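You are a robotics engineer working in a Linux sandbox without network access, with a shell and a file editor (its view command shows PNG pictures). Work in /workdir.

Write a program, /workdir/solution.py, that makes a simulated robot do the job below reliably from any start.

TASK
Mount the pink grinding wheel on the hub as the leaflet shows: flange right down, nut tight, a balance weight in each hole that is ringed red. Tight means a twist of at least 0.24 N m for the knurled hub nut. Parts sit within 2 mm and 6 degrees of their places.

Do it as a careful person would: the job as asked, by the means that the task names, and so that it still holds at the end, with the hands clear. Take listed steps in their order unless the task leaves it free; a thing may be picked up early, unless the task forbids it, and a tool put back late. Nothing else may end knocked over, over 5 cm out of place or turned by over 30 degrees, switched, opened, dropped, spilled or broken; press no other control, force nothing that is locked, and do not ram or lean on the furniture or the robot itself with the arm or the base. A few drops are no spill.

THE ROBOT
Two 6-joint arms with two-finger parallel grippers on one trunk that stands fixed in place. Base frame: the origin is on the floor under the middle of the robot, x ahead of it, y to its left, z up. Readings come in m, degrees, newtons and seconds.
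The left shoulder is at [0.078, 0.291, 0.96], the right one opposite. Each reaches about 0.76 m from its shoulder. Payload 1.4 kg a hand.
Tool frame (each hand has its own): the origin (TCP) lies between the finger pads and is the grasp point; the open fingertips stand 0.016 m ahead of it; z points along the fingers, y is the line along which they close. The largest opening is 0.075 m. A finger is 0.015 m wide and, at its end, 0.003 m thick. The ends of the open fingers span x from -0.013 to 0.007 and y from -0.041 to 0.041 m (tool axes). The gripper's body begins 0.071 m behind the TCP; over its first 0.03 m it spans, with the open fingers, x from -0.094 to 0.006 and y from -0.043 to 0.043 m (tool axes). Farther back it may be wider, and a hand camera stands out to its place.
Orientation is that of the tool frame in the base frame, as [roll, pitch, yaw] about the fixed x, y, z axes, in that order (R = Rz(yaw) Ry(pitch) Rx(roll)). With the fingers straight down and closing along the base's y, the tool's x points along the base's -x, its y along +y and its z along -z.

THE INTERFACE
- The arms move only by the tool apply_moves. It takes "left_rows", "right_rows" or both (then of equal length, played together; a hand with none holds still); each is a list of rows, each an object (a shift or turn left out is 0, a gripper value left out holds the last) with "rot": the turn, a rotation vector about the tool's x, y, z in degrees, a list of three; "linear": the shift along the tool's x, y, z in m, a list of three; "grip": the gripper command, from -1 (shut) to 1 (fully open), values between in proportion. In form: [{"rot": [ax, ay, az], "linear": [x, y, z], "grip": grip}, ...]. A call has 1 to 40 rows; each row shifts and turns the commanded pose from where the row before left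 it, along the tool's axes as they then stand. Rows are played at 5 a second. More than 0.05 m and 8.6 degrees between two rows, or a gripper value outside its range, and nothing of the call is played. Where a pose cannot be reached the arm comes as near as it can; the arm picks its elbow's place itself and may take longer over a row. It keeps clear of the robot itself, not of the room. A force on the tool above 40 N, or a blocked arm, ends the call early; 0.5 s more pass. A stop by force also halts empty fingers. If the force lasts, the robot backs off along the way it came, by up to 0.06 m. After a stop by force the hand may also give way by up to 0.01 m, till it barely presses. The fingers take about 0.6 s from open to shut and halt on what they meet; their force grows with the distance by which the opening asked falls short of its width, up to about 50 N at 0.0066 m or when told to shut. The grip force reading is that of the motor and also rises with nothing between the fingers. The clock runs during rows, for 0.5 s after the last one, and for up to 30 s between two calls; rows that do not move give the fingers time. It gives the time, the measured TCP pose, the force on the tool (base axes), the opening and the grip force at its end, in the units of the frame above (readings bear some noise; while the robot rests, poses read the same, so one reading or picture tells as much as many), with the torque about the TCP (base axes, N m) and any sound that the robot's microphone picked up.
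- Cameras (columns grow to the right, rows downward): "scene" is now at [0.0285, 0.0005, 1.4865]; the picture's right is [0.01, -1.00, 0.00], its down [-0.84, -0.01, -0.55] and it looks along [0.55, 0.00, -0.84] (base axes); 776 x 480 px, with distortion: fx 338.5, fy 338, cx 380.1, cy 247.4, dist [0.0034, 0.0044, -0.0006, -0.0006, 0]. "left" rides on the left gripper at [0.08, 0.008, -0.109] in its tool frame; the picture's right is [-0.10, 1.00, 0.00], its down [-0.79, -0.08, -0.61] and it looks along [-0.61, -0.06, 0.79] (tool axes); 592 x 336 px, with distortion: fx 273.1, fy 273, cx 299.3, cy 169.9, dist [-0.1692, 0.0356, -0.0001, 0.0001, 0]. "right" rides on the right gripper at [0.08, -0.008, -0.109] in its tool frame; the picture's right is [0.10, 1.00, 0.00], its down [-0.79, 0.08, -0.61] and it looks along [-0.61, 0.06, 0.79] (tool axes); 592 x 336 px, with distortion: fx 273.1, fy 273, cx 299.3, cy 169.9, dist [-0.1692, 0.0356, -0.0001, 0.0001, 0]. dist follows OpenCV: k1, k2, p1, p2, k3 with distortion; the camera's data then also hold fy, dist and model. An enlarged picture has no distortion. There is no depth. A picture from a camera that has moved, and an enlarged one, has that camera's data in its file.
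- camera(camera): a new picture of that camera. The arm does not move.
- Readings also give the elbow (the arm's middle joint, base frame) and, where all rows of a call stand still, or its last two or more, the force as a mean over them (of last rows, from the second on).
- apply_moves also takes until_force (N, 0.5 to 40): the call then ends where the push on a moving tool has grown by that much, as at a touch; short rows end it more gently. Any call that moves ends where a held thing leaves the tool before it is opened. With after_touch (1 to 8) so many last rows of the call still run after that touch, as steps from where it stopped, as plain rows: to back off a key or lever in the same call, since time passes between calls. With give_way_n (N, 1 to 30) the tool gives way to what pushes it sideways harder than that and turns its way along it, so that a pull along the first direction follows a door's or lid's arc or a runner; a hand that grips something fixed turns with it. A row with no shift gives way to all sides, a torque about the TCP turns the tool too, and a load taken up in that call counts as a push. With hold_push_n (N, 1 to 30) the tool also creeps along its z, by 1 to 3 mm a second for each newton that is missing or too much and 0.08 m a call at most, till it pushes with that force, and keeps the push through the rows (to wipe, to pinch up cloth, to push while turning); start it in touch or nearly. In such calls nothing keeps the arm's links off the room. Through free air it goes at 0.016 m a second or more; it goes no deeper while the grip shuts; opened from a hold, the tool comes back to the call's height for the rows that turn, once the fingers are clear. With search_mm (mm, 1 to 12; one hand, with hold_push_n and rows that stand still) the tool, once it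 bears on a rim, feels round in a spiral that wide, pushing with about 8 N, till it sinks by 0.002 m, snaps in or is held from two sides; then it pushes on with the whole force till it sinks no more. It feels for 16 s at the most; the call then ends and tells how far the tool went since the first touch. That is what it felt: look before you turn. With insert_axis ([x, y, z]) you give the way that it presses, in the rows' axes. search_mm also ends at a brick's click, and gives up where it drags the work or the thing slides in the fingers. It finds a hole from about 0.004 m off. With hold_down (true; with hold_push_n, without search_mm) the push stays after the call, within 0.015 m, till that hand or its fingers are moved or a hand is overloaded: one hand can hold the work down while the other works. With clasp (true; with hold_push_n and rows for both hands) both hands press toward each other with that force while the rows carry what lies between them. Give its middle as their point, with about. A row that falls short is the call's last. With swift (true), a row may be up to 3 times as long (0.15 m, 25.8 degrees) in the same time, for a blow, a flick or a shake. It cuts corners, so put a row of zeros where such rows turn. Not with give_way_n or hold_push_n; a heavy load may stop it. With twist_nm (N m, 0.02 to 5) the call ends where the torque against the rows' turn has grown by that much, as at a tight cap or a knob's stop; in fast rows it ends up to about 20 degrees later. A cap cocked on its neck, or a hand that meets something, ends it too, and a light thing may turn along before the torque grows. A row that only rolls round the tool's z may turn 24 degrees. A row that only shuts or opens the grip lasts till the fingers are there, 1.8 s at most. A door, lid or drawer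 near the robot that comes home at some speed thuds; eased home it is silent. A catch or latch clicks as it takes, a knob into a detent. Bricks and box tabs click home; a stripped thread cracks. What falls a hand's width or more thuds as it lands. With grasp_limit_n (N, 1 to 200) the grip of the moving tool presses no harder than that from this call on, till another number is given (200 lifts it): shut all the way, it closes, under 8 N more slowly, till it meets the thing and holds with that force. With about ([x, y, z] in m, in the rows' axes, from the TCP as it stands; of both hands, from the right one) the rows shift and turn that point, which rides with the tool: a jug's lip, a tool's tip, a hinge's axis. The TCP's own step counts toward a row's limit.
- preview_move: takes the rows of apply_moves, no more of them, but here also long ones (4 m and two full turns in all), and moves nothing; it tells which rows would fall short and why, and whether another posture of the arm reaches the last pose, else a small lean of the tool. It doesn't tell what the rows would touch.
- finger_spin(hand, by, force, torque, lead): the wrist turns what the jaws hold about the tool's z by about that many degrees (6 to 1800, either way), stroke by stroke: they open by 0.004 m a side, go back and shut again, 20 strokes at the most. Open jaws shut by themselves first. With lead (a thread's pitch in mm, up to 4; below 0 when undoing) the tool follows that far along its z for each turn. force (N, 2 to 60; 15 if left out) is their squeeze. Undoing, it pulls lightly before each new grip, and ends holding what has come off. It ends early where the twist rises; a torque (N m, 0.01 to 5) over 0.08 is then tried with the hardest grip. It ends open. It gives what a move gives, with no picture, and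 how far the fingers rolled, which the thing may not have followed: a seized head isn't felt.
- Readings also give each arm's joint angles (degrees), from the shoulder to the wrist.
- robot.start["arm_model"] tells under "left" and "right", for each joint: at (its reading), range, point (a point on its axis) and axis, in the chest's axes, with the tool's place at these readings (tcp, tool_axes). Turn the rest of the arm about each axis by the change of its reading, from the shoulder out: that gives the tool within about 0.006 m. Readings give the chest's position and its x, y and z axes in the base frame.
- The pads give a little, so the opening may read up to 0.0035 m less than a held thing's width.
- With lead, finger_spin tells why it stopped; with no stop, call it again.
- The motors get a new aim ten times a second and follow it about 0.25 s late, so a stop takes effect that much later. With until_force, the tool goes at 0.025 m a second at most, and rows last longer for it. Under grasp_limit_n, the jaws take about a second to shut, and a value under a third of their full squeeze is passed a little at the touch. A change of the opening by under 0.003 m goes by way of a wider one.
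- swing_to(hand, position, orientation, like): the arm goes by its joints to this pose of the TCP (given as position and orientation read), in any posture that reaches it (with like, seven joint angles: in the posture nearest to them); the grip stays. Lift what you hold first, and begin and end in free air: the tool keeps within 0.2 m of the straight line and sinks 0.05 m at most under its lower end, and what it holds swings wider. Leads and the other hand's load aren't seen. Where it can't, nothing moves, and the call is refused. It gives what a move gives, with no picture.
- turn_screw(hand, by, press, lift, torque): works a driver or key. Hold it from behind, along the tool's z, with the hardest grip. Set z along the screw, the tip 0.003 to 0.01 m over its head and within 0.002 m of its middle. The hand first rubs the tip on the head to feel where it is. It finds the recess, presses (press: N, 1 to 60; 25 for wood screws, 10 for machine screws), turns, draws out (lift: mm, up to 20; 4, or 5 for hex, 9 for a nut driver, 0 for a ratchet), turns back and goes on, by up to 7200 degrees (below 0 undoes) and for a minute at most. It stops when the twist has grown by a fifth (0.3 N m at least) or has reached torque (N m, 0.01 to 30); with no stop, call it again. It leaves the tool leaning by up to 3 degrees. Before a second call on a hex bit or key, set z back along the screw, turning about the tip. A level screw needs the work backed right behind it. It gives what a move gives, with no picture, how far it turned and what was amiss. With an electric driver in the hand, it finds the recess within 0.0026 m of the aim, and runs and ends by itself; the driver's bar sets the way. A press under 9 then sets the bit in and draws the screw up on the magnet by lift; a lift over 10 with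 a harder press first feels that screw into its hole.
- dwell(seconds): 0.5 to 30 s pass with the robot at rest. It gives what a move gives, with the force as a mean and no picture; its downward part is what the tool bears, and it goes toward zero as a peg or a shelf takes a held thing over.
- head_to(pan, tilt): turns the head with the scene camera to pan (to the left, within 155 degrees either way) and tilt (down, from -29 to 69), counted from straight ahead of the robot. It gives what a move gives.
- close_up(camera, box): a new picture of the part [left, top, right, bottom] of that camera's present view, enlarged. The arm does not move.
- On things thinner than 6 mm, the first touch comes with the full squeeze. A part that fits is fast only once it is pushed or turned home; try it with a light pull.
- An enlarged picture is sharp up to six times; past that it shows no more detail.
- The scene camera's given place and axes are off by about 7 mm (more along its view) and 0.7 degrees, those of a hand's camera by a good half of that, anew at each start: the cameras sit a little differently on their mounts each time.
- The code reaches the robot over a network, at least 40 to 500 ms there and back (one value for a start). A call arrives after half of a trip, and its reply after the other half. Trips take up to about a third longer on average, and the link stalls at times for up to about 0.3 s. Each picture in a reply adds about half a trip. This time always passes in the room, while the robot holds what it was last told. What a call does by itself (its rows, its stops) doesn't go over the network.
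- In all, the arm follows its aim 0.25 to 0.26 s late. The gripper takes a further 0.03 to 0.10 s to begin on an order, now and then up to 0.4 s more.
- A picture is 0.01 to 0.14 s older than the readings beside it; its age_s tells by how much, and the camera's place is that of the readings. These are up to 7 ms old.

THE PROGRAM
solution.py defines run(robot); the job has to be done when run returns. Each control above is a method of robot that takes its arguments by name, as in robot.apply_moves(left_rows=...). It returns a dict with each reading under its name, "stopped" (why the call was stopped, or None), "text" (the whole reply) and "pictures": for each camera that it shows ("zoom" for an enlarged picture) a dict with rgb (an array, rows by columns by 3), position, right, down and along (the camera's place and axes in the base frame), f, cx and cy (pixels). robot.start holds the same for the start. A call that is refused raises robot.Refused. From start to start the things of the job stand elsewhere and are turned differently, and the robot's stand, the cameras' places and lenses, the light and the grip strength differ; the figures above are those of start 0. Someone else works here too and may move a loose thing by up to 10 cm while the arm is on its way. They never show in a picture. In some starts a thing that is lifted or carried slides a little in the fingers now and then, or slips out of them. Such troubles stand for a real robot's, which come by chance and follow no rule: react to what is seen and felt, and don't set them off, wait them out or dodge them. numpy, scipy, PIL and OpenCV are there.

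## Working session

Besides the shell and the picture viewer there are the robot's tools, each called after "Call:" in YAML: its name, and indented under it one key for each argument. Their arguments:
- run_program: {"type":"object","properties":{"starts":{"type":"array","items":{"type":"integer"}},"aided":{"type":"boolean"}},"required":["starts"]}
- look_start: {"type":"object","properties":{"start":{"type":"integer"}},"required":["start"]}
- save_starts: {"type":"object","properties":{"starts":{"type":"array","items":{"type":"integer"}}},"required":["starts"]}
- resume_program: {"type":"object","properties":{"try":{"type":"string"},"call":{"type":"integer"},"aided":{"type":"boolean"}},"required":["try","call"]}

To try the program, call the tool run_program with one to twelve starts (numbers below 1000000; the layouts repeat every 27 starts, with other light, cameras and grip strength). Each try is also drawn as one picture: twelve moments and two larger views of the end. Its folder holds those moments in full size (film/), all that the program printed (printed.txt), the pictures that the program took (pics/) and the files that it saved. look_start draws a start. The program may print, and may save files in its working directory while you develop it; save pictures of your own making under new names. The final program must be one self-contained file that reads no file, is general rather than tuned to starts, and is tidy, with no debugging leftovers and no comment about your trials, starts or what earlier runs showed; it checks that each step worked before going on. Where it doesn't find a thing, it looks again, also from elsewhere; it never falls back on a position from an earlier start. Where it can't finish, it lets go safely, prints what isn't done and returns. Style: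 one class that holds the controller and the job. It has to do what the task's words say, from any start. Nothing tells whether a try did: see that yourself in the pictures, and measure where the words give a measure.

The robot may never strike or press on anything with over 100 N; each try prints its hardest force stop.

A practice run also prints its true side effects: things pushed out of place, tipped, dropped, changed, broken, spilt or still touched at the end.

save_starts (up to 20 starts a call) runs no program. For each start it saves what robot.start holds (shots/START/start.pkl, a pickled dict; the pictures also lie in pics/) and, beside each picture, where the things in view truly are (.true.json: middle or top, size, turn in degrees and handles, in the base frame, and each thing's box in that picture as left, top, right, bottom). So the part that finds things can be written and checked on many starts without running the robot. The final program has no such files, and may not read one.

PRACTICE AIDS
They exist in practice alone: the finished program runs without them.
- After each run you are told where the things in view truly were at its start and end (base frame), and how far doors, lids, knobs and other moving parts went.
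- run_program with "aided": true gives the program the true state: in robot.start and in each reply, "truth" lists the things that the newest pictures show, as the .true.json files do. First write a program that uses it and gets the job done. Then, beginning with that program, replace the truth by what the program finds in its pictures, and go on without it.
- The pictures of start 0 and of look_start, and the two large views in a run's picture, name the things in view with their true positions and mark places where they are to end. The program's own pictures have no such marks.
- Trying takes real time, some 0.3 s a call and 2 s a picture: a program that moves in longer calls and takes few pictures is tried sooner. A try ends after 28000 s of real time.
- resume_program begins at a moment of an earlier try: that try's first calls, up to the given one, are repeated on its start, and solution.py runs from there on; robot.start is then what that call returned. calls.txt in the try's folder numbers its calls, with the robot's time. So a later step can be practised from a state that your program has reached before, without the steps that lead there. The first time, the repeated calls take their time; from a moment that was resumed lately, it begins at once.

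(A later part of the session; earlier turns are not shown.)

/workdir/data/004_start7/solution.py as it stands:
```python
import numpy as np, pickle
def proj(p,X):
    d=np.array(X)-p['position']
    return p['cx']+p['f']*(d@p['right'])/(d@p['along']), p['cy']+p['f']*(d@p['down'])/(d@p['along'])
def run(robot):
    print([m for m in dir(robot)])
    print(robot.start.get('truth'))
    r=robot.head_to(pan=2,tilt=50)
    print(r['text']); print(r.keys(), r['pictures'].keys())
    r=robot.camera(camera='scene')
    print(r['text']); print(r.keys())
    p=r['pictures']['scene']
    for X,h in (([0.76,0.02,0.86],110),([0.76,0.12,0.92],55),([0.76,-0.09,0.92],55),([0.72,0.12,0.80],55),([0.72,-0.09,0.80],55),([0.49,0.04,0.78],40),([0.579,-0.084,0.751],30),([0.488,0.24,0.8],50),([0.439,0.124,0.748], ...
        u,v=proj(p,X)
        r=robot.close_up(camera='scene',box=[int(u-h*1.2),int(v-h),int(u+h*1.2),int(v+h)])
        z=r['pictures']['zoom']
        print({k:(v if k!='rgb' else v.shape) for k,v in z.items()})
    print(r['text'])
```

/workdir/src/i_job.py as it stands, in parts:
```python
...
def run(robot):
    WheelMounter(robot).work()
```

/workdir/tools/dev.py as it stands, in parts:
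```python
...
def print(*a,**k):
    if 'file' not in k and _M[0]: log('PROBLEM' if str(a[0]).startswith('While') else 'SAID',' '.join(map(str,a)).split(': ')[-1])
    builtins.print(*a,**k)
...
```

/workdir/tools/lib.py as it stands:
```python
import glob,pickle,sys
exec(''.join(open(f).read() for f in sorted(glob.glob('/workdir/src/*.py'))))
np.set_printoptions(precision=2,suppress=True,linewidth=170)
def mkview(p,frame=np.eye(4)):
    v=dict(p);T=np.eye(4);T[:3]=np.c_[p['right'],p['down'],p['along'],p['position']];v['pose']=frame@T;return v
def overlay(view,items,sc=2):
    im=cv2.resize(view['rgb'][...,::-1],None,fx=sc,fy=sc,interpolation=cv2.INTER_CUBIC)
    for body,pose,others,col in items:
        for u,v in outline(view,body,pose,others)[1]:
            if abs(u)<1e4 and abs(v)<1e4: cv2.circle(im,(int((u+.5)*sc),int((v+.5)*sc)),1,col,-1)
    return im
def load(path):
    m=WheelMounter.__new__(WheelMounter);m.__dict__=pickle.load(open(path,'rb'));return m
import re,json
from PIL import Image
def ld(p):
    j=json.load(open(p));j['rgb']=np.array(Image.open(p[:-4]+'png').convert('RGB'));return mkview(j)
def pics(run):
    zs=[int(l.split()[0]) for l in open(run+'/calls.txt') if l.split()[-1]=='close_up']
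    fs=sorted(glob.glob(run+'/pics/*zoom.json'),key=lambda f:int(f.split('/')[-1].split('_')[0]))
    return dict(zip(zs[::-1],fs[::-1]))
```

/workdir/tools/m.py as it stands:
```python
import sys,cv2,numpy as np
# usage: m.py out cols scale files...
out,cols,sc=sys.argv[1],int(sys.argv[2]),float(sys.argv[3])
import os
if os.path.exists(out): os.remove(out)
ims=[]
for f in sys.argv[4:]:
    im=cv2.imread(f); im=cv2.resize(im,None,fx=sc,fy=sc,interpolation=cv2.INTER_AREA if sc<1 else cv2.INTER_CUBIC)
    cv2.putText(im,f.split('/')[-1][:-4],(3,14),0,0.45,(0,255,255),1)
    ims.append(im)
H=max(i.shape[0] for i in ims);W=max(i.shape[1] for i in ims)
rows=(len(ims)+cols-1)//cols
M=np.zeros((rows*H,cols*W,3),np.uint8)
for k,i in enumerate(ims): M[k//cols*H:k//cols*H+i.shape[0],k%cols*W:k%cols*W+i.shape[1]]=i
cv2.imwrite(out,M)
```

Call:
run_program:
  starts: [222,223,224,225,226,227,228,229,230,231,232,233]

```text
start 222: the program ran to its end; ended at 1670 s after 827 calls; force stops 0; side effects: none; picture: runs/093_start222/film.png
truly, at the start (base frame, m): pink grinding wheel middle [0.538, 0.259, 0.814], turned -76.0 degrees; wheel flange middle [0.597, -0.054, 0.751], turned -71.0 degrees; balance weight middle [0.434, -0.084, 0.751], turned -133.0 degrees; balance weight middle [0.518, -0.189, 0.751], turned -72.0 degrees; knurled hub nut middle [0.375, 0.043, 0.748], turned -162.0 degrees; small beech block middle [0.442, -0.16, 0.751], turned -90.0 degrees; wheel cradle middle [0.538, 0.259, 0.762], turned -76.0 degrees
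truly, at the end (base frame, m): pink grinding wheel middle [0.502, 0.05, 0.81], turned 71.0 degrees; wheel flange middle [0.502, 0.05, 0.829], turned -90.0 degrees; balance weight middle [0.502, 0.08, 0.832], turned -159.0 degrees; balance weight middle [0.523, 0.028, 0.832], turned -97.0 degrees; knurled hub nut middle [0.502, 0.05, 0.848], turned -108.0 degrees
The nut stopped dead and took a twist of 0.79 N m.
While mounting the second weight: the second weight is not where it was.
Done: wheel, flange, nut and both weights are mounted.

start 223: the program ran to its end; ended at 780 s after 533 calls; force stops 0; side effects: none; picture: runs/093_start223/film.png
truly, at the start (base frame, m): pink grinding wheel middle [0.488, 0.24, 0.814], turned -64.0 degrees; wheel flange middle [0.579, -0.084, 0.751], turned -170.0 degrees; balance weight middle [0.385, -0.164, 0.751], turned 35.0 degrees; balance weight middle [0.457, -0.226, 0.751], turned 114.0 degrees; knurled hub nut middle [0.439, 0.123, 0.748], turned -27.0 degrees; small beech block middle [0.442, -0.16, 0.751], turned -90.0 degrees; wheel cradle middle [0.488, 0.24, 0.762], turned -64.0 degrees; bronze cage cover middle [0.602, 0.525, 0.757], turned -90.0 degrees; ribbed beech block middle [0.602, 0.525, 0.747], turned -90.0 degrees; steel roller middle [0.588, 0.624, 0.761], turned -90.0 degrees
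truly, at the end (base frame, m): pink grinding wheel middle [0.502, 0.05, 0.81], turned -70.0 degrees; wheel flange middle [0.502, 0.05, 0.829], turned -90.0 degrees; balance weight middle [0.502, 0.081, 0.832], turned -2.0 degrees; balance weight middle [0.524, 0.028, 0.832], turned 92.0 degrees; knurled hub nut middle [0.502, 0.05, 0.848], turned -65.0 degrees
While mounting the nut: the nut is not where it was.
The nut stopped dead and took a twist of 0.74 N m.
Done: wheel, flange, nut and both weights are mounted.

start 224: the program ran to its end; ended at 927 s after 623 calls; force stops 0; side effects: none; picture: runs/093_start224/film.png
truly, at the start (base frame, m): pink grinding wheel middle [0.508, 0.186, 0.814], turned -109.0 degrees; wheel flange middle [0.615, -0.057, 0.751], turned 117.0 degrees; balance weight middle [0.415, -0.136, 0.751], turned -158.0 degrees; balance weight middle [0.518, -0.234, 0.751], turned 179.0 degrees; knurled hub nut middle [0.475, -0.122, 0.748], turned 109.0 degrees; small beech block middle [0.442, -0.21, 0.751], turned -90.0 degrees; wheel cradle middle [0.508, 0.186, 0.762], turned -109.0 degrees
truly, at the end (base frame, m): pink grinding wheel middle [0.502, 0.0, 0.81], turned 156.0 degrees; wheel flange middle [0.502, 0.0, 0.829], turned -90.0 degrees; balance weight middle [0.502, 0.031, 0.832], turned 179.0 degrees; balance weight middle [0.524, -0.021, 0.832], turned -151.0 degrees; knurled hub nut middle [0.502, 0.0, 0.848], turned 111.0 degrees
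While mounting the wheel: the wheel slipped out of the fingers.
While mounting the nut: the nut slipped out of the fingers.
While mounting the nut: the nut is not where it was.
The nut stopped dead and took a twist of 0.96 N m.
Done: wheel, flange, nut and both weights are mounted.

start 225: the program ran to its end; ended at 2864 s after 1393 calls; force stops 0; side effects: none; picture: runs/093_start225/film.png
truly, at the start (base frame, m): pink grinding wheel middle [0.529, 0.245, 0.814], turned -116.0 degrees; wheel flange middle [0.596, -0.147, 0.751], turned 77.0 degrees; balance weight middle [0.36, -0.128, 0.751], turned 48.0 degrees; balance weight middle [0.382, -0.191, 0.751], turned -119.0 degrees; knurled hub nut middle [0.454, -0.071, 0.748], turned -172.0 degrees; small beech block middle [0.442, -0.16, 0.751], turned -90.0 degrees; wheel cradle middle [0.529, 0.245, 0.762], turned -116.0 degrees
truly, at the end (base frame, m): pink grinding wheel middle [0.502, 0.05, 0.81], turned 124.0 degrees; wheel flange middle [0.502, 0.05, 0.829], turned -91.0 degrees; balance weight middle [0.502, 0.08, 0.832], turned 23.0 degrees; balance weight middle [0.523, 0.028, 0.832], turned -74.0 degrees; knurled hub nut middle [0.502, 0.05, 0.848], turned -129.0 degrees
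While mounting the flange: the flange slipped out of the fingers.
The nut stopped dead and took a twist of 0.76 N m.
Done: wheel, flange, nut and both weights are mounted.

start 226: the program ran to its end; ended at 1654 s after 1037 calls; force stops 0; side effects: none; picture: runs/093_start226/film.png
truly, at the start (base frame, m): pink grinding wheel middle [0.549, 0.112, 0.814], turned -50.0 degrees; wheel flange middle [0.56, -0.177, 0.751], turned 122.0 degrees; balance weight middle [0.451, -0.181, 0.751], turned -179.0 degrees; balance weight middle [0.504, -0.302, 0.751], turned -17.0 degrees; knurled hub nut middle [0.352, -0.051, 0.748], turned 42.0 degrees; wheel cradle middle [0.549, 0.112, 0.762], turned -50.0 degrees; small beech block middle [0.442, -0.26, 0.751], turned -90.0 degrees
truly, at the end (base frame, m): pink grinding wheel middle [0.502, -0.05, 0.81], turned -63.0 degrees; wheel flange middle [0.502, -0.05, 0.829], turned -91.0 degrees; balance weight middle [0.502, -0.02, 0.832], turned 154.0 degrees; balance weight middle [0.523, -0.072, 0.832], turned 59.0 degrees; knurled hub nut middle [0.502, -0.05, 0.848], turned 49.0 degrees
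The nut stopped dead and took a twist of 0.80 N m.
Done: wheel, flange, nut and both weights are mounted.

start 227: the program ran to its end; ended at 1652 s after 866 calls; force stops 0; side effects: none; picture: runs/093_start227/film.png
truly, at the start (base frame, m): pink grinding wheel middle [0.539, 0.359, 0.814], turned -54.0 degrees; wheel flange middle [0.559, 0.076, 0.751], turned -132.0 degrees; balance weight middle [0.311, -0.031, 0.751], turned 158.0 degrees; balance weight middle [0.323, -0.108, 0.751], turned 103.0 degrees; knurled hub nut middle [0.388, 0.025, 0.748], turned -146.0 degrees; small beech block middle [0.392, -0.06, 0.751], turned -90.0 degrees; wheel cradle middle [0.539, 0.359, 0.762], turned -54.0 degrees
truly, at the end (base frame, m): pink grinding wheel middle [0.452, 0.15, 0.81], turned -46.0 degrees; wheel flange middle [0.452, 0.15, 0.829], turned -91.0 degrees; balance weight middle [0.473, 0.128, 0.832], turned -164.0 degrees; balance weight middle [0.452, 0.181, 0.832], turned 76.0 degrees; knurled hub nut middle [0.452, 0.15, 0.848], turned -118.0 degrees
The nut stopped dead and took a twist of 0.63 N m.
Done: wheel, flange, nut and both weights are mounted.

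start 228: the program ran to its end; ended at 3863 s after 1720 calls; force stops 0; side effects: none; picture: runs/093_start228/film.png
truly, at the start (base frame, m): pink grinding wheel middle [0.561, 0.197, 0.814], turned -106.0 degrees; wheel flange middle [0.542, -0.151, 0.751], turned 163.0 degrees; balance weight middle [0.336, -0.059, 0.751], turned 176.0 degrees; balance weight middle [0.42, -0.224, 0.751], turned 115.0 degrees; knurled hub nut middle [0.329, -0.037, 0.748], turned -75.0 degrees; small beech block middle [0.442, -0.16, 0.751], turned -90.0 degrees; wheel cradle middle [0.561, 0.197, 0.762], turned -106.0 degrees
truly, at the end (base frame, m): pink grinding wheel middle [0.502, 0.05, 0.81], turned -155.0 degrees; wheel flange middle [0.502, 0.05, 0.829], turned -92.0 degrees; balance weight middle [0.503, 0.08, 0.832], turned 144.0 degrees; balance weight middle [0.523, 0.027, 0.832], turned 117.0 degrees; knurled hub nut middle [0.502, 0.05, 0.848], turned 2.0 degrees
The nut stopped dead and took a twist of 0.91 N m.
Done: wheel, flange, nut and both weights are mounted.

start 229: the program ran to its end; ended at 807 s after 473 calls; force stops 0; side effects: none; picture: runs/093_start229/film.png
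truly, at the start (base frame, m): pink grinding wheel middle [0.416, 0.332, 0.814], turned -117.0 degrees; wheel flange middle [0.554, -0.006, 0.751], turned -45.0 degrees; balance weight middle [0.299, 0.0, 0.751], turned 98.0 degrees; balance weight middle [0.327, -0.109, 0.751], turned -15.0 degrees; knurled hub nut middle [0.302, 0.065, 0.748], turned -109.0 degrees; wheel cradle middle [0.416, 0.332, 0.762], turned -117.0 degrees; small beech block middle [0.392, -0.06, 0.751], turned -90.0 degrees
truly, at the end (base frame, m): pink grinding wheel middle [0.452, 0.15, 0.81], turned 121.0 degrees; wheel flange middle [0.452, 0.15, 0.829], turned -90.0 degrees; balance weight middle [0.474, 0.128, 0.832], turned 135.0 degrees; balance weight middle [0.452, 0.18, 0.832], turned -46.0 degrees; knurled hub nut middle [0.452, 0.15, 0.848], turned -124.0 degrees; wheel cradle middle [0.416, 0.332, 0.762], turned -117.0 degrees
The nut stopped dead and took a twist of 0.82 N m.
Done: wheel, flange, nut and both weights are mounted.

start 230: the program ran to its end; ended at 2511 s after 1235 calls; force stops 0; side effects: none; picture: runs/093_start230/film.png
truly, at the start (base frame, m): pink grinding wheel middle [0.381, 0.17, 0.814], turned -108.0 degrees; wheel flange middle [0.627, -0.083, 0.751], turned -137.0 degrees; balance weight middle [0.367, -0.113, 0.751], turned -31.0 degrees; balance weight middle [0.373, -0.233, 0.751], turned -139.0 degrees; knurled hub nut middle [0.411, -0.061, 0.748], turned -4.0 degrees; wheel cradle middle [0.381, 0.17, 0.762], turned -108.0 degrees; small beech block middle [0.442, -0.21, 0.751], turned -90.0 degrees
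truly, at the end (base frame, m): pink grinding wheel middle [0.502, 0.0, 0.81], turned 127.0 degrees; wheel flange middle [0.502, 0.0, 0.829], turned -92.0 degrees; balance weight middle [0.503, 0.03, 0.832], turned -68.0 degrees; balance weight middle [0.523, -0.023, 0.832], turned -46.0 degrees; knurled hub nut middle [0.502, 0.0, 0.848], turned 44.0 degrees
While mounting the flange: the flange is not where it was.
The nut stopped dead and took a twist of 0.82 N m.
Done: wheel, flange, nut and both weights are mounted.

start 231: the program ran to its end; ended at 1456 s after 793 calls; force stops 1, the hardest at 40 N; side effects: none; picture: runs/093_start231/film.png
truly, at the start (base frame, m): pink grinding wheel middle [0.391, 0.361, 0.814], turned -50.0 degrees; wheel flange middle [0.575, 0.124, 0.751], turned -65.0 degrees; balance weight middle [0.36, 0.053, 0.751], turned -95.0 degrees; balance weight middle [0.45, -0.079, 0.751], turned -148.0 degrees; knurled hub nut middle [0.359, 0.102, 0.748], turned -161.0 degrees; small beech block middle [0.392, -0.06, 0.751], turned -90.0 degrees; wheel cradle middle [0.391, 0.361, 0.762], turned -50.0 degrees
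truly, at the end (base frame, m): pink grinding wheel middle [0.452, 0.15, 0.81], turned -64.0 degrees; wheel flange middle [0.452, 0.15, 0.829], turned -90.0 degrees; balance weight middle [0.473, 0.129, 0.832], turned -132.0 degrees; balance weight middle [0.452, 0.181, 0.832], turned 159.0 degrees; knurled hub nut middle [0.452, 0.15, 0.848], turned 169.0 degrees; wheel cradle middle [0.391, 0.362, 0.762], turned -50.0 degrees
While mounting the nut: the nut slipped out of the fingers.
The nut stopped dead and took a twist of 0.80 N m.
Done: wheel, flange, nut and both weights are mounted.

start 232: the program ran to its end; ended at 994 s after 575 calls; force stops 0; side effects: none; picture: runs/093_start232/film.png
truly, at the start (base frame, m): pink grinding wheel middle [0.409, 0.233, 0.814], turned -56.0 degrees; wheel flange middle [0.56, -0.164, 0.751], turned -30.0 degrees; balance weight middle [0.386, -0.127, 0.751], turned -74.0 degrees; balance weight middle [0.417, -0.224, 0.751], turned 64.0 degrees; knurled hub nut middle [0.39, -0.004, 0.748], turned 168.0 degrees; small beech block middle [0.442, -0.16, 0.751], turned -90.0 degrees; wheel cradle middle [0.409, 0.233, 0.762], turned -56.0 degrees
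truly, at the end (base frame, m): pink grinding wheel middle [0.502, 0.05, 0.81], turned -76.0 degrees; wheel flange middle [0.502, 0.05, 0.829], turned -91.0 degrees; balance weight middle [0.503, 0.08, 0.832], turned -112.0 degrees; balance weight middle [0.524, 0.028, 0.832], turned 72.0 degrees; knurled hub nut middle [0.502, 0.05, 0.848], turned 113.0 degrees
While mounting the wheel: the wheel slipped out of the fingers.
While mounting the flange: the flange is not where it was.
The nut stopped dead and took a twist of 0.85 N m.
Done: wheel, flange, nut and both weights are mounted.

start 233: the program ran to its end; ended at 1251 s after 715 calls; force stops 0; side effects: none; picture: runs/093_start233/film.png
truly, at the start (base frame, m): pink grinding wheel middle [0.568, 0.292, 0.814], turned -99.0 degrees; wheel flange middle [0.611, 0.071, 0.751], turned 52.0 degrees; balance weight middle [0.36, -0.04, 0.751], turned 88.0 degrees; balance weight middle [0.392, -0.061, 0.751], turned -75.0 degrees; knurled hub nut middle [0.501, -0.038, 0.748], turned -153.0 degrees; small beech block middle [0.442, -0.06, 0.751], turned -90.0 degrees; wheel cradle middle [0.568, 0.292, 0.762], turned -99.0 degrees
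truly, at the end (base frame, m): pink grinding wheel middle [0.502, 0.15, 0.81], turned -86.0 degrees; wheel flange middle [0.502, 0.15, 0.829], turned -90.0 degrees; balance weight middle [0.524, 0.129, 0.832], turned 118.0 degrees; balance weight middle [0.502, 0.181, 0.832], turned -135.0 degrees; knurled hub nut middle [0.502, 0.15, 0.848], turned -120.0 degrees
The nut stopped dead and took a twist of 0.83 N m.
Done: wheel, flange, nut and both weights are mounted.
```

```bash
cd /workdir; cp solution.py backup/solution_093.py; ls runs/093_start231; head -3 runs/093_start231/calls.txt; grep -n -i "stop\|swing" runs/093_start231/calls.txt | head -60 | tr '\n' ';'
```

```text
calls.txt
film
film.png
pics
printed.txt
solution.py
1 3.5 s apply_moves
2 4.5 s swing_to
3 8.4 s apply_moves
2:2 4.5 s swing_to;4:4 9.3 s swing_to;25:25 33.5 s swing_to;35:35 53.3 s swing_to;164:164 187.2 s swing_to;165:165 188.2 s swing_to;190:190 228.2 s swing_to;191:191 229.2 s swing_to;277:277 345.8 s swing_to;278:278 346.7 s swing_to;298:298 371.9 s swing_to;310:310 386.5 s swing_to;314:314 396.3 s swing_to;315:315 397.2 s swing_to;359:359 457.5 s swing_to;360:360 458.4 s swing_to;452:452 724.4 s swing_to;615:615 1221.8 s swing_to;634:634 1251.9 s swing_to;635:635 1252.8 s swing_to;707:707 1350.3 s swing_to;708:708 1351.3 s swing_to;787:787 1452.3 s swing_to;788:788 1453.3 s swing_to;
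```

View /workdir/runs/093_start231/film.png

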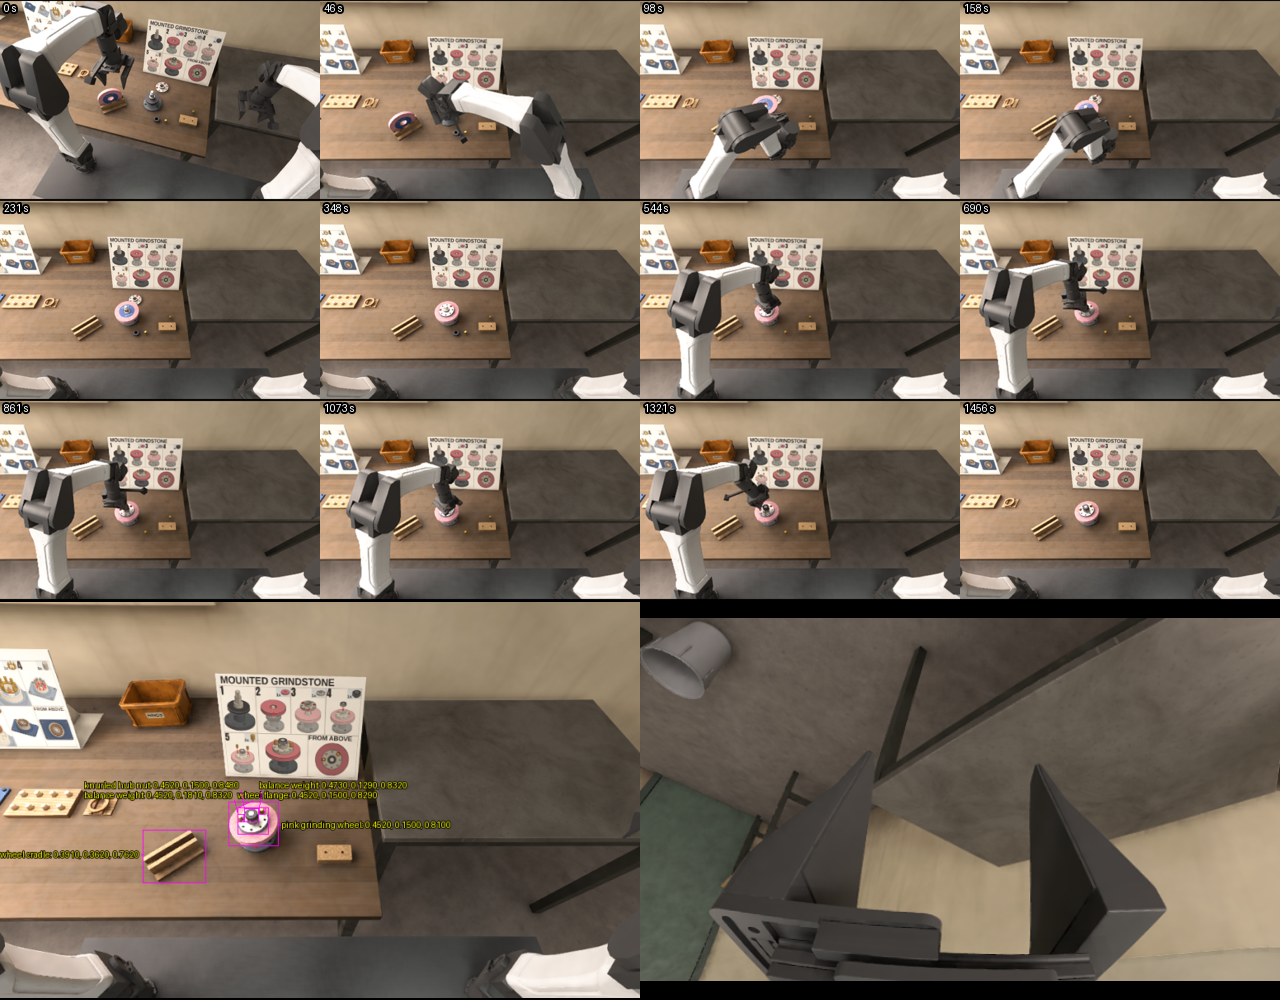

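```bash
cd /workdir; sed -n '286,313p' runs/093_start231/calls.txt | tr '\n' ';'; cat > /tmp/a.py <<'E'
exec(open('tools/lib.py').read())
import subprocess
r='runs/093_start231';P=pics(r)
fs=[P[n][:-4]+'png' for n in sorted(P) if 288<=n<=309][:8]
subprocess.run(['python3','tools/m.py','/tmp/m.png','4','0.6']+fs)
fs=[]
for s in range(222,234):
    P=pics(f'runs/093_start{s}');k=sorted(P);fs.append(P[k[-2]][:-4]+'png')
subprocess.run(['python3','tools/m.py','/tmp/m2.png','4','0.5']+fs)
E
python3 /tmp/a.py
```

```text
286 351.4 s close_up;287 353.6 s apply_moves;288 359.1 s apply_moves;289 359.3 s close_up;290 361.0 s apply_moves;291 363.2 s apply_moves;292 363.4 s close_up;293 365.9 s apply_moves;294 366.2 s close_up;295 368.9 s apply_moves;296 369.2 s close_up;297 371.0 s apply_moves;298 371.9 s swing_to;299 372.2 s close_up;300 374.7 s apply_moves;301 374.9 s close_up;302 376.8 s apply_moves;303 377.1 s close_up;304 379.0 s apply_moves;305 379.2 s close_up;306 381.1 s apply_moves;307 381.4 s close_up;308 383.1 s apply_moves;309 385.5 s apply_moves;310 386.5 s swing_to;311 387.9 s apply_moves;312 390.2 s apply_moves;313 395.3 s apply_moves;
```

View /tmp/m.png

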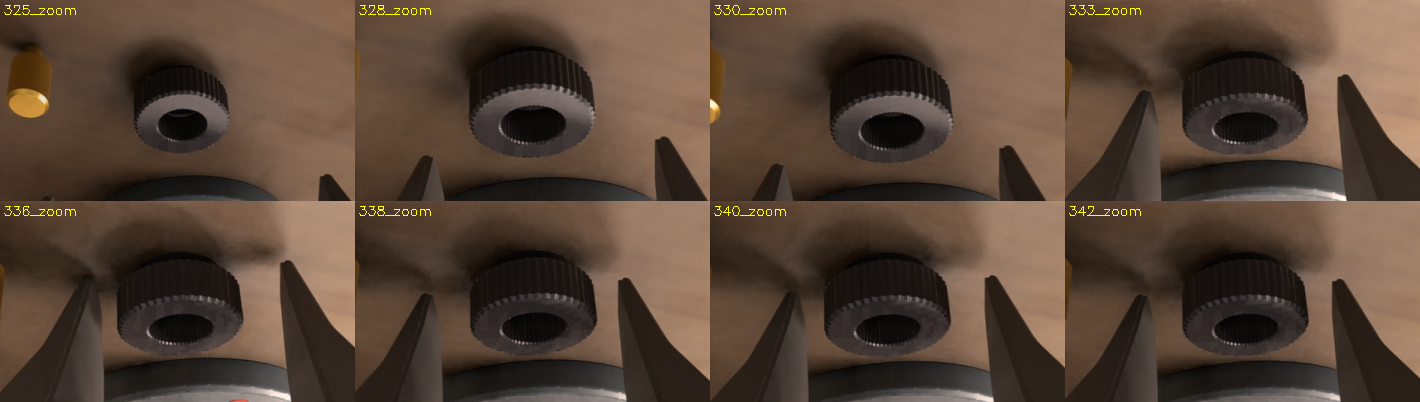

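View /tmp/m2.png

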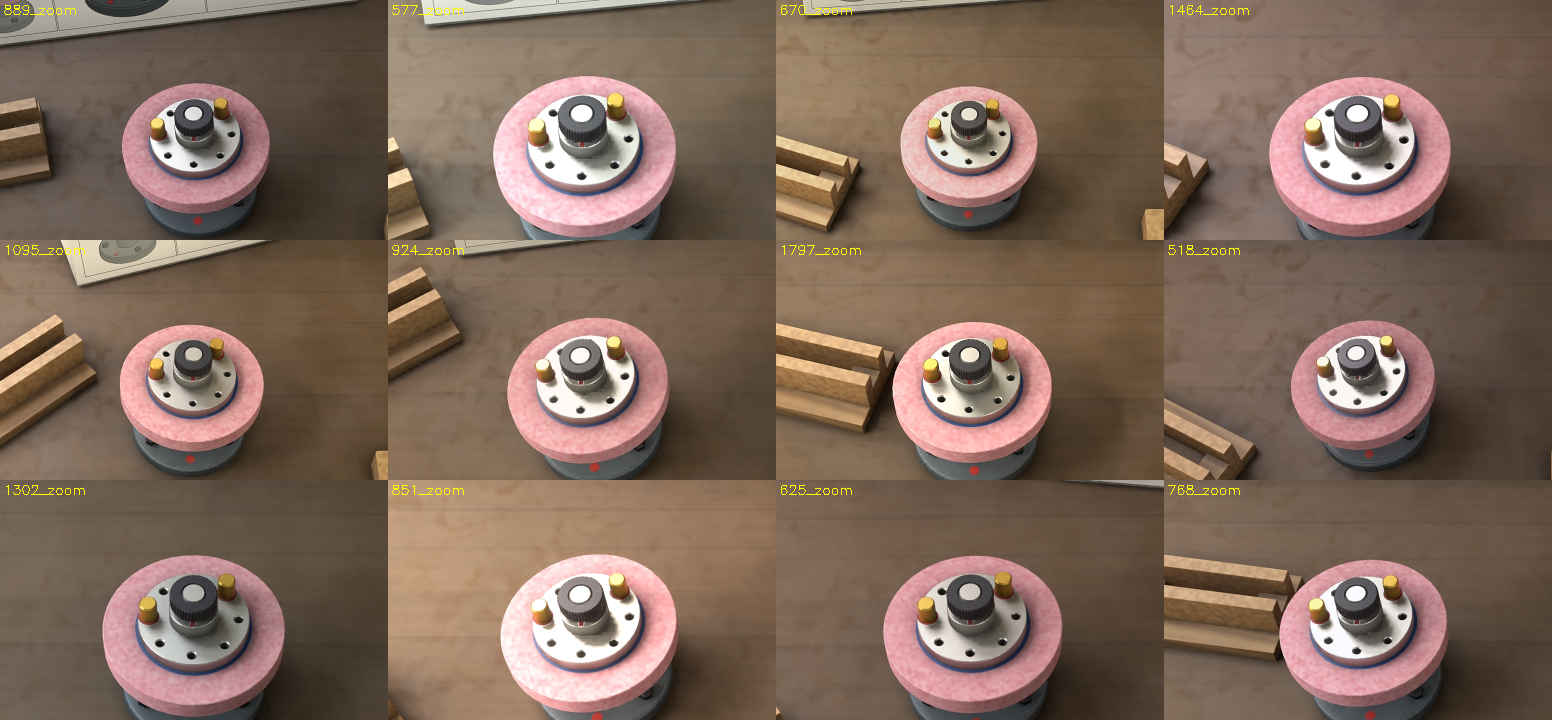

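```bash
cd /workdir; python3 - <<'E'
import ast,re,collections
s=open('solution.py').read();t=ast.parse(s)
w=collections.Counter(re.findall(r'[A-Za-z_]\w*',s))
names=set()
for n in ast.walk(t):
    if isinstance(n,(ast.FunctionDef,ast.ClassDef)): names.add(n.name)
    if isinstance(n,ast.Name) and isinstance(n.ctx,ast.Store): names.add(n.id)
    if isinstance(n,ast.Attribute) and isinstance(n.ctx,ast.Store): names.add(n.attr)
    if isinstance(n,ast.alias): names.add(n.asname or n.name)
print('used once:',[n for n in names if w[n]<2])
print('classes:',[n.name for n in t.body if isinstance(n,ast.ClassDef)])
for f in ast.walk(t):
    if isinstance(f,ast.FunctionDef):
        st={n.id for n in ast.walk(f) if isinstance(n,ast.Name) and isinstance(n.ctx,ast.Store)}|{a.arg for a in f.args.args}
        ld={n.id for n in ast.walk(f) if isinstance(n,ast.Name) and isinstance(n.ctx,ast.Load)}
        if st-ld-{'_'}: print(f.name,st-ld-{'_'})
E
grep -n -i "truth\|trial\|start [0-9]\|debug\|todo\|sleep\|imwrite" solution.py; grep -n "print(" solution.py; cmp solution.py backup/solution_093.py && echo same
```

```text
used once: ['__init__']
classes: ['WheelMounter']
1648:        print(f'The nut {ending} and took a twist of {twist:.2f} N m.')
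1719:                print(f'The {arm.name} hand finds no safe place for the {arm.held} and keeps it.')
1720:        print(f'Not done: mounting the {", the ".join(PARTS[len(self.mounted):])}.')
1738:                print(f'While mounting the {name}: {problem}.')
1739:        print('Done: wheel, flange, nut and both weights are mounted.')
same
```

Call:
run_program:
  starts: [234,235,236,237,238,239,240,241,242,243,244,245]

```text
start 234: the program ran to its end; ended at 1871 s after 1053 calls; force stops 0; side effects: none; picture: runs/094_start234/film.png
truly, at the start (base frame, m): pink grinding wheel middle [0.524, 0.221, 0.814], turned -59.0 degrees; wheel flange middle [0.61, -0.131, 0.751], turned -90.0 degrees; balance weight middle [0.421, -0.092, 0.751], turned -9.0 degrees; balance weight middle [0.398, -0.206, 0.751], turned -166.0 degrees; knurled hub nut middle [0.401, -0.013, 0.748], turned 166.0 degrees; small beech block middle [0.442, -0.16, 0.751], turned -90.0 degrees; wheel cradle middle [0.524, 0.221, 0.762], turned -59.0 degrees
truly, at the end (base frame, m): pink grinding wheel middle [0.502, 0.05, 0.81], turned -64.0 degrees; wheel flange middle [0.502, 0.05, 0.829], turned -90.0 degrees; balance weight middle [0.502, 0.081, 0.832], turned -24.0 degrees; balance weight middle [0.524, 0.028, 0.832], turned -121.0 degrees; knurled hub nut middle [0.502, 0.05, 0.848], turned -126.0 degrees
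The nut stopped dead and took a twist of 0.83 N m.
Done: wheel, flange, nut and both weights are mounted.

start 235: the program ran to its end; ended at 1734 s after 869 calls; force stops 0; side effects: none; picture: runs/094_start235/film.png
truly, at the start (base frame, m): pink grinding wheel middle [0.52, 0.285, 0.814], turned -95.0 degrees; wheel flange middle [0.539, 0.006, 0.751], turned -152.0 degrees; balance weight middle [0.32, -0.058, 0.751], turned 33.0 degrees; balance weight middle [0.44, -0.074, 0.751], turned 21.0 degrees; knurled hub nut middle [0.291, 0.145, 0.748], turned 133.0 degrees; wheel cradle middle [0.52, 0.285, 0.762], turned -95.0 degrees; small beech block middle [0.392, -0.06, 0.751], turned -90.0 degrees
truly, at the end (base frame, m): pink grinding wheel middle [0.452, 0.15, 0.81], turned -73.0 degrees; wheel flange middle [0.452, 0.15, 0.829], turned -91.0 degrees; balance weight middle [0.474, 0.128, 0.832], turned 68.0 degrees; balance weight middle [0.453, 0.18, 0.832], turned -48.0 degrees; knurled hub nut middle [0.452, 0.15, 0.848], turned 171.0 degrees
The nut stopped dead and took a twist of 0.80 N m.
Done: wheel, flange, nut and both weights are mounted.

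start 236: the program ran to its end; ended at 807 s after 587 calls; force stops 0; side effects: none; picture: runs/094_start236/film.png
truly, at the start (base frame, m): pink grinding wheel middle [0.405, 0.193, 0.814], turned -98.0 degrees; wheel flange middle [0.537, -0.095, 0.751], turned 130.0 degrees; balance weight middle [0.442, -0.084, 0.751], turned 130.0 degrees; balance weight middle [0.343, -0.153, 0.751], turned 61.0 degrees; knurled hub nut middle [0.37, 0.028, 0.748], turned 177.0 degrees; wheel cradle middle [0.405, 0.193, 0.762], turned -98.0 degrees; small beech block middle [0.442, -0.16, 0.751], turned -90.0 degrees
truly, at the end (base frame, m): pink grinding wheel middle [0.502, 0.05, 0.81], turned -81.0 degrees; wheel flange middle [0.502, 0.05, 0.829], turned -91.0 degrees; balance weight middle [0.503, 0.081, 0.832], turned 113.0 degrees; balance weight middle [0.524, 0.028, 0.832], turned 69.0 degrees; knurled hub nut middle [0.502, 0.05, 0.848], turned 121.0 degrees
While mounting the flange: the flange is not where it was.
The nut stopped dead and took a twist of 0.67 N m.
Done: wheel, flange, nut and both weights are mounted.

start 237: the program ran to its end; ended at 1313 s after 786 calls; force stops 0; side effects: none; picture: runs/094_start237/film.png
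truly, at the start (base frame, m): pink grinding wheel middle [0.461, 0.319, 0.814], turned -98.0 degrees; wheel flange middle [0.63, 0.003, 0.751], turned 175.0 degrees; balance weight middle [0.471, -0.022, 0.766], turned -85.0 degrees; balance weight middle [0.533, -0.187, 0.751], turned -96.0 degrees; knurled hub nut middle [0.407, -0.018, 0.748], turned -31.0 degrees; small beech block middle [0.473, -0.044, 0.751], turned -85.0 degrees; wheel cradle middle [0.461, 0.319, 0.762], turned -98.0 degrees
truly, at the end (base frame, m): pink grinding wheel middle [0.502, 0.1, 0.81], turned 107.0 degrees; wheel flange middle [0.502, 0.1, 0.829], turned -91.0 degrees; balance weight middle [0.503, 0.131, 0.832], turned -147.0 degrees; balance weight middle [0.523, 0.078, 0.832], turned -51.0 degrees; knurled hub nut middle [0.502, 0.1, 0.848], turned 1.0 degrees; wheel cradle middle [0.461, 0.319, 0.762], turned -98.0 degrees
The nut stopped dead and took a twist of 0.63 N m.
Done: wheel, flange, nut and both weights are mounted.

start 238: the program ran to its end; ended at 1873 s after 1011 calls; force stops 0; side effects: none; picture: runs/094_start238/film.png
truly, at the start (base frame, m): pink grinding wheel middle [0.526, 0.368, 0.814], turned -71.0 degrees; wheel flange middle [0.561, 0.007, 0.751], turned -85.0 degrees; balance weight middle [0.354, -0.057, 0.751], turned 1.0 degrees; balance weight middle [0.354, -0.091, 0.751], turned -35.0 degrees; knurled hub nut middle [0.375, 0.169, 0.748], turned 138.0 degrees; small beech block middle [0.442, -0.06, 0.751], turned -90.0 degrees; wheel cradle middle [0.526, 0.368, 0.762], turned -71.0 degrees
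truly, at the end (base frame, m): pink grinding wheel middle [0.502, 0.15, 0.81], turned 98.0 degrees; wheel flange middle [0.502, 0.15, 0.829], turned -91.0 degrees; balance weight middle [0.523, 0.128, 0.832], turned -100.0 degrees; balance weight middle [0.503, 0.18, 0.832], turned -70.0 degrees; knurled hub nut middle [0.502, 0.15, 0.848], turned 170.0 degrees
The nut stopped dead and took a twist of 0.78 N m.
While mounting the first weight: the first weight is not where it was.
Done: wheel, flange, nut and both weights are mounted.

start 239: the program ran to its end; ended at 1104 s after 651 calls; force stops 0; side effects: none; picture: runs/094_start239/film.png
truly, at the start (base frame, m): pink grinding wheel middle [0.419, 0.338, 0.814], turned -73.0 degrees; wheel flange middle [0.574, 0.03, 0.751], turned 23.0 degrees; balance weight middle [0.347, 0.013, 0.751], turned 155.0 degrees; balance weight middle [0.448, -0.102, 0.751], turned -112.0 degrees; knurled hub nut middle [0.299, 0.194, 0.748], turned 128.0 degrees; small beech block middle [0.392, -0.06, 0.751], turned -90.0 degrees; wheel cradle middle [0.419, 0.338, 0.762], turned -73.0 degrees
truly, at the end (base frame, m): pink grinding wheel middle [0.452, 0.15, 0.81], turned -68.0 degrees; wheel flange middle [0.452, 0.15, 0.829], turned -90.0 degrees; balance weight middle [0.474, 0.128, 0.832], turned -176.0 degrees; balance weight middle [0.452, 0.181, 0.832], turned -157.0 degrees; knurled hub nut middle [0.452, 0.15, 0.848], turned 175.0 degrees; wheel cradle middle [0.419, 0.338, 0.762], turned -73.0 degrees
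The nut stopped dead and took a twist of 0.84 N m.
Done: wheel, flange, nut and both weights are mounted.

start 240: the program ran to its end; ended at 1215 s after 713 calls; force stops 0; side effects: none; picture: runs/094_start240/film.png
truly, at the start (base frame, m): pink grinding wheel middle [0.482, 0.25, 0.814], turned -128.0 degrees; wheel flange middle [0.61, -0.052, 0.751], turned 63.0 degrees; balance weight middle [0.394, -0.102, 0.751], turned -173.0 degrees; balance weight middle [0.431, -0.206, 0.751], turned 54.0 degrees; knurled hub nut middle [0.437, -0.024, 0.748], turned -134.0 degrees; small beech block middle [0.492, -0.11, 0.751], turned -90.0 degrees; wheel cradle middle [0.482, 0.25, 0.762], turned -128.0 degrees
truly, at the end (base frame, m): pink grinding wheel middle [0.552, 0.1, 0.81], turned -157.0 degrees; wheel flange middle [0.552, 0.1, 0.829], turned -90.0 degrees; balance weight middle [0.552, 0.13, 0.832], turned 164.0 degrees; balance weight middle [0.574, 0.079, 0.832], turned 99.0 degrees; knurled hub nut middle [0.552, 0.1, 0.848], turned -118.0 degrees
While mounting the flange: the flange is not where it was.
The nut stopped dead and took a twist of 0.73 N m.
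Done: wheel, flange, nut and both weights are mounted.

start 241: the program ran to its end; ended at 1353 s after 770 calls; force stops 0; side effects: none; picture: runs/094_start241/film.png
truly, at the start (base frame, m): pink grinding wheel middle [0.519, 0.188, 0.814], turned -109.0 degrees; wheel flange middle [0.601, -0.052, 0.751], turned -85.0 degrees; balance weight middle [0.382, -0.121, 0.751], turned 51.0 degrees; balance weight middle [0.501, -0.189, 0.751], turned 75.0 degrees; knurled hub nut middle [0.447, -0.056, 0.748], turned -43.0 degrees; small beech block middle [0.442, -0.16, 0.751], turned -90.0 degrees; wheel cradle middle [0.519, 0.188, 0.762], turned -109.0 degrees
truly, at the end (base frame, m): pink grinding wheel middle [0.502, 0.05, 0.81], turned -143.0 degrees; wheel flange middle [0.502, 0.05, 0.829], turned -91.0 degrees; balance weight middle [0.502, 0.081, 0.832], turned 13.0 degrees; balance weight middle [0.523, 0.028, 0.832], turned 35.0 degrees; knurled hub nut middle [0.502, 0.05, 0.848], turned 5.0 degrees
The nut stopped dead and took a twist of 0.87 N m.
While mounting the first weight: the first weight is not where it was.
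Done: wheel, flange, nut and both weights are mounted.

start 242: the program ran to its end; ended at 830 s after 573 calls; force stops 0; side effects: none; picture: runs/094_start242/film.png
truly, at the start (base frame, m): pink grinding wheel middle [0.412, 0.234, 0.814], turned -100.0 degrees; wheel flange middle [0.606, -0.024, 0.751], turned -9.0 degrees; balance weight middle [0.456, -0.044, 0.751], turned 53.0 degrees; balance weight middle [0.404, -0.109, 0.751], turned -25.0 degrees; knurled hub nut middle [0.421, 0.035, 0.748], turned 109.0 degrees; wheel cradle middle [0.412, 0.234, 0.762], turned -100.0 degrees; small beech block middle [0.492, -0.11, 0.751], turned -90.0 degrees
truly, at the end (base frame, m): pink grinding wheel middle [0.552, 0.1, 0.81], turned 142.0 degrees; wheel flange middle [0.552, 0.1, 0.829], turned -90.0 degrees; balance weight middle [0.551, 0.131, 0.832], turned 16.0 degrees; balance weight middle [0.574, 0.079, 0.832], turned 7.0 degrees; knurled hub nut middle [0.552, 0.1, 0.848], turned 71.0 degrees
The nut stopped dead and took a twist of 0.89 N m.
Done: wheel, flange, nut and both weights are mounted.

start 243: the program ran to its end; ended at 835 s after 528 calls; force stops 0; side effects: none; picture: runs/094_start243/film.png
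truly, at the start (base frame, m): pink grinding wheel middle [0.454, 0.209, 0.814], turned -65.0 degrees; wheel flange middle [0.591, -0.06, 0.751], turned 71.0 degrees; balance weight middle [0.373, -0.084, 0.751], turned -16.0 degrees; balance weight middle [0.503, -0.178, 0.751], turned -109.0 degrees; knurled hub nut middle [0.41, 0.051, 0.748], turned -154.0 degrees; small beech block middle [0.442, -0.16, 0.751], turned -90.0 degrees; wheel cradle middle [0.454, 0.209, 0.762], turned -65.0 degrees
truly, at the end (base frame, m): pink grinding wheel middle [0.502, 0.05, 0.81], turned -67.0 degrees; wheel flange middle [0.502, 0.05, 0.829], turned -90.0 degrees; balance weight middle [0.502, 0.081, 0.832], turned -54.0 degrees; balance weight middle [0.524, 0.028, 0.832], turned -89.0 degrees; knurled hub nut middle [0.502, 0.05, 0.848], turned -178.0 degrees
The nut stopped dead and took a twist of 0.80 N m.
Done: wheel, flange, nut and both weights are mounted.

start 244: the program ran to its end; ended at 2077 s after 1133 calls; force stops 0; side effects: none; picture: runs/094_start244/film.png
truly, at the start (base frame, m): pink grinding wheel middle [0.529, 0.329, 0.814], turned -122.0 degrees; wheel flange middle [0.65, -0.072, 0.751], turned 147.0 degrees; balance weight middle [0.439, -0.05, 0.751], turned -106.0 degrees; balance weight middle [0.398, -0.09, 0.751], turned -165.0 degrees; knurled hub nut middle [0.415, 0.093, 0.748], turned -73.0 degrees; wheel cradle middle [0.529, 0.329, 0.762], turned -122.0 degrees; small beech block middle [0.492, -0.06, 0.751], turned -90.0 degrees
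truly, at the end (base frame, m): pink grinding wheel middle [0.552, 0.15, 0.81], turned 169.0 degrees; wheel flange middle [0.552, 0.15, 0.829], turned -90.0 degrees; balance weight middle [0.574, 0.128, 0.832], turned -75.0 degrees; balance weight middle [0.552, 0.181, 0.832], turned 172.0 degrees; knurled hub nut middle [0.552, 0.15, 0.848], turned -65.0 degrees
The nut stopped dead and took a twist of 0.91 N m.
Done: wheel, flange, nut and both weights are mounted.

start 245: the program ran to its end; ended at 974 s after 579 calls; force stops 0; side effects: none; picture: runs/094_start245/film.png
truly, at the start (base frame, m): pink grinding wheel middle [0.46, 0.215, 0.814], turned -103.0 degrees; wheel flange middle [0.678, 0.025, 0.751], turned -43.0 degrees; balance weight middle [0.444, -0.148, 0.751], turned 89.0 degrees; balance weight middle [0.562, -0.193, 0.751], turned 48.0 degrees; knurled hub nut middle [0.441, -0.007, 0.748], turned 57.0 degrees; wheel cradle middle [0.46, 0.215, 0.762], turned -103.0 degrees; small beech block middle [0.492, -0.11, 0.751], turned -90.0 degrees
truly, at the end (base frame, m): pink grinding wheel middle [0.552, 0.1, 0.81], turned 136.0 degrees; wheel flange middle [0.552, 0.1, 0.829], turned -89.0 degrees; balance weight middle [0.551, 0.13, 0.832], turned 29.0 degrees; balance weight middle [0.574, 0.078, 0.832], turned 94.0 degrees; knurled hub nut middle [0.552, 0.1, 0.848], turned 55.0 degrees
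The nut stopped dead and took a twist of 0.78 N m.
Done: wheel, flange, nut and both weights are mounted.
```

```bash
cd /workdir; cmp solution.py runs/094_start245/solution.py && cmp solution.py runs/093_start222/solution.py && echo same; cat runs/09[34]_start*/printed.txt | sed 's/.*: the [a-z ]*\(slipped\|is not\)/\1/; s/ and took.*//' | sort | uniq -c; cat runs/09[34]_start*/printed.txt | grep -o "0\.[0-9]* N m" | sort | sed -n '1p;$p'; grep -l slipped runs/09[34]_start*/printed.txt; cat > /tmp/a.py <<'E'
exec(open('tools/lib.py').read())
import subprocess
fs=[]
for s in range(234,246):
    P=pics(f'runs/094_start{s}');k=sorted(P);fs.append(P[k[-2]][:-4]+'png')
subprocess.run(['python3','tools/m.py','/tmp/m2.png','4','0.5']+fs)
E
python3 /tmp/a.py
```

```text
same
     24 Done: wheel, flange, nut and both weights are mounted.
     24 The nut stopped dead
      9 is not where it was.
      5 slipped out of the fingers.
0.63 N m
0.96 N m
runs/093_start224/printed.txt
runs/093_start225/printed.txt
runs/093_start231/printed.txt
runs/093_start232/printed.txt
```

View /tmp/m2.png

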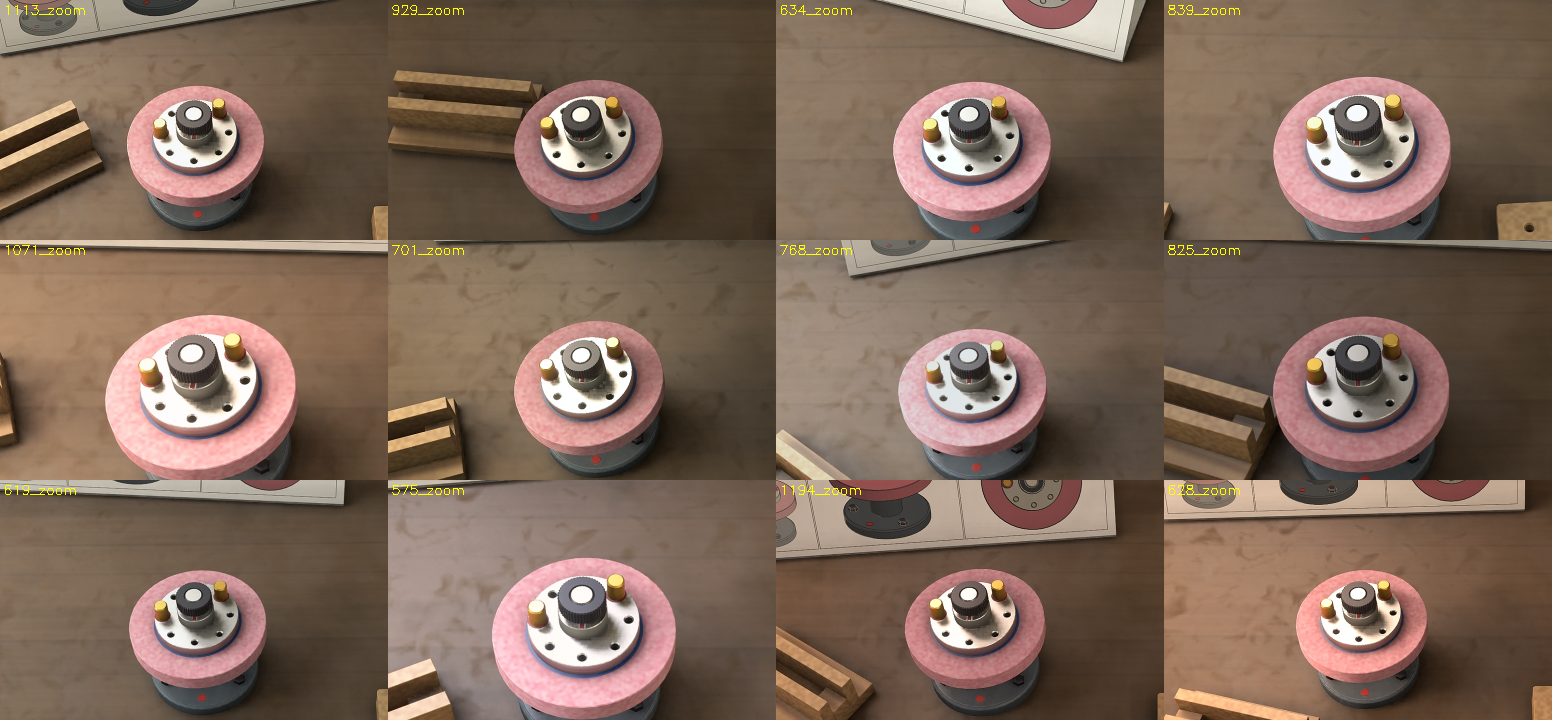

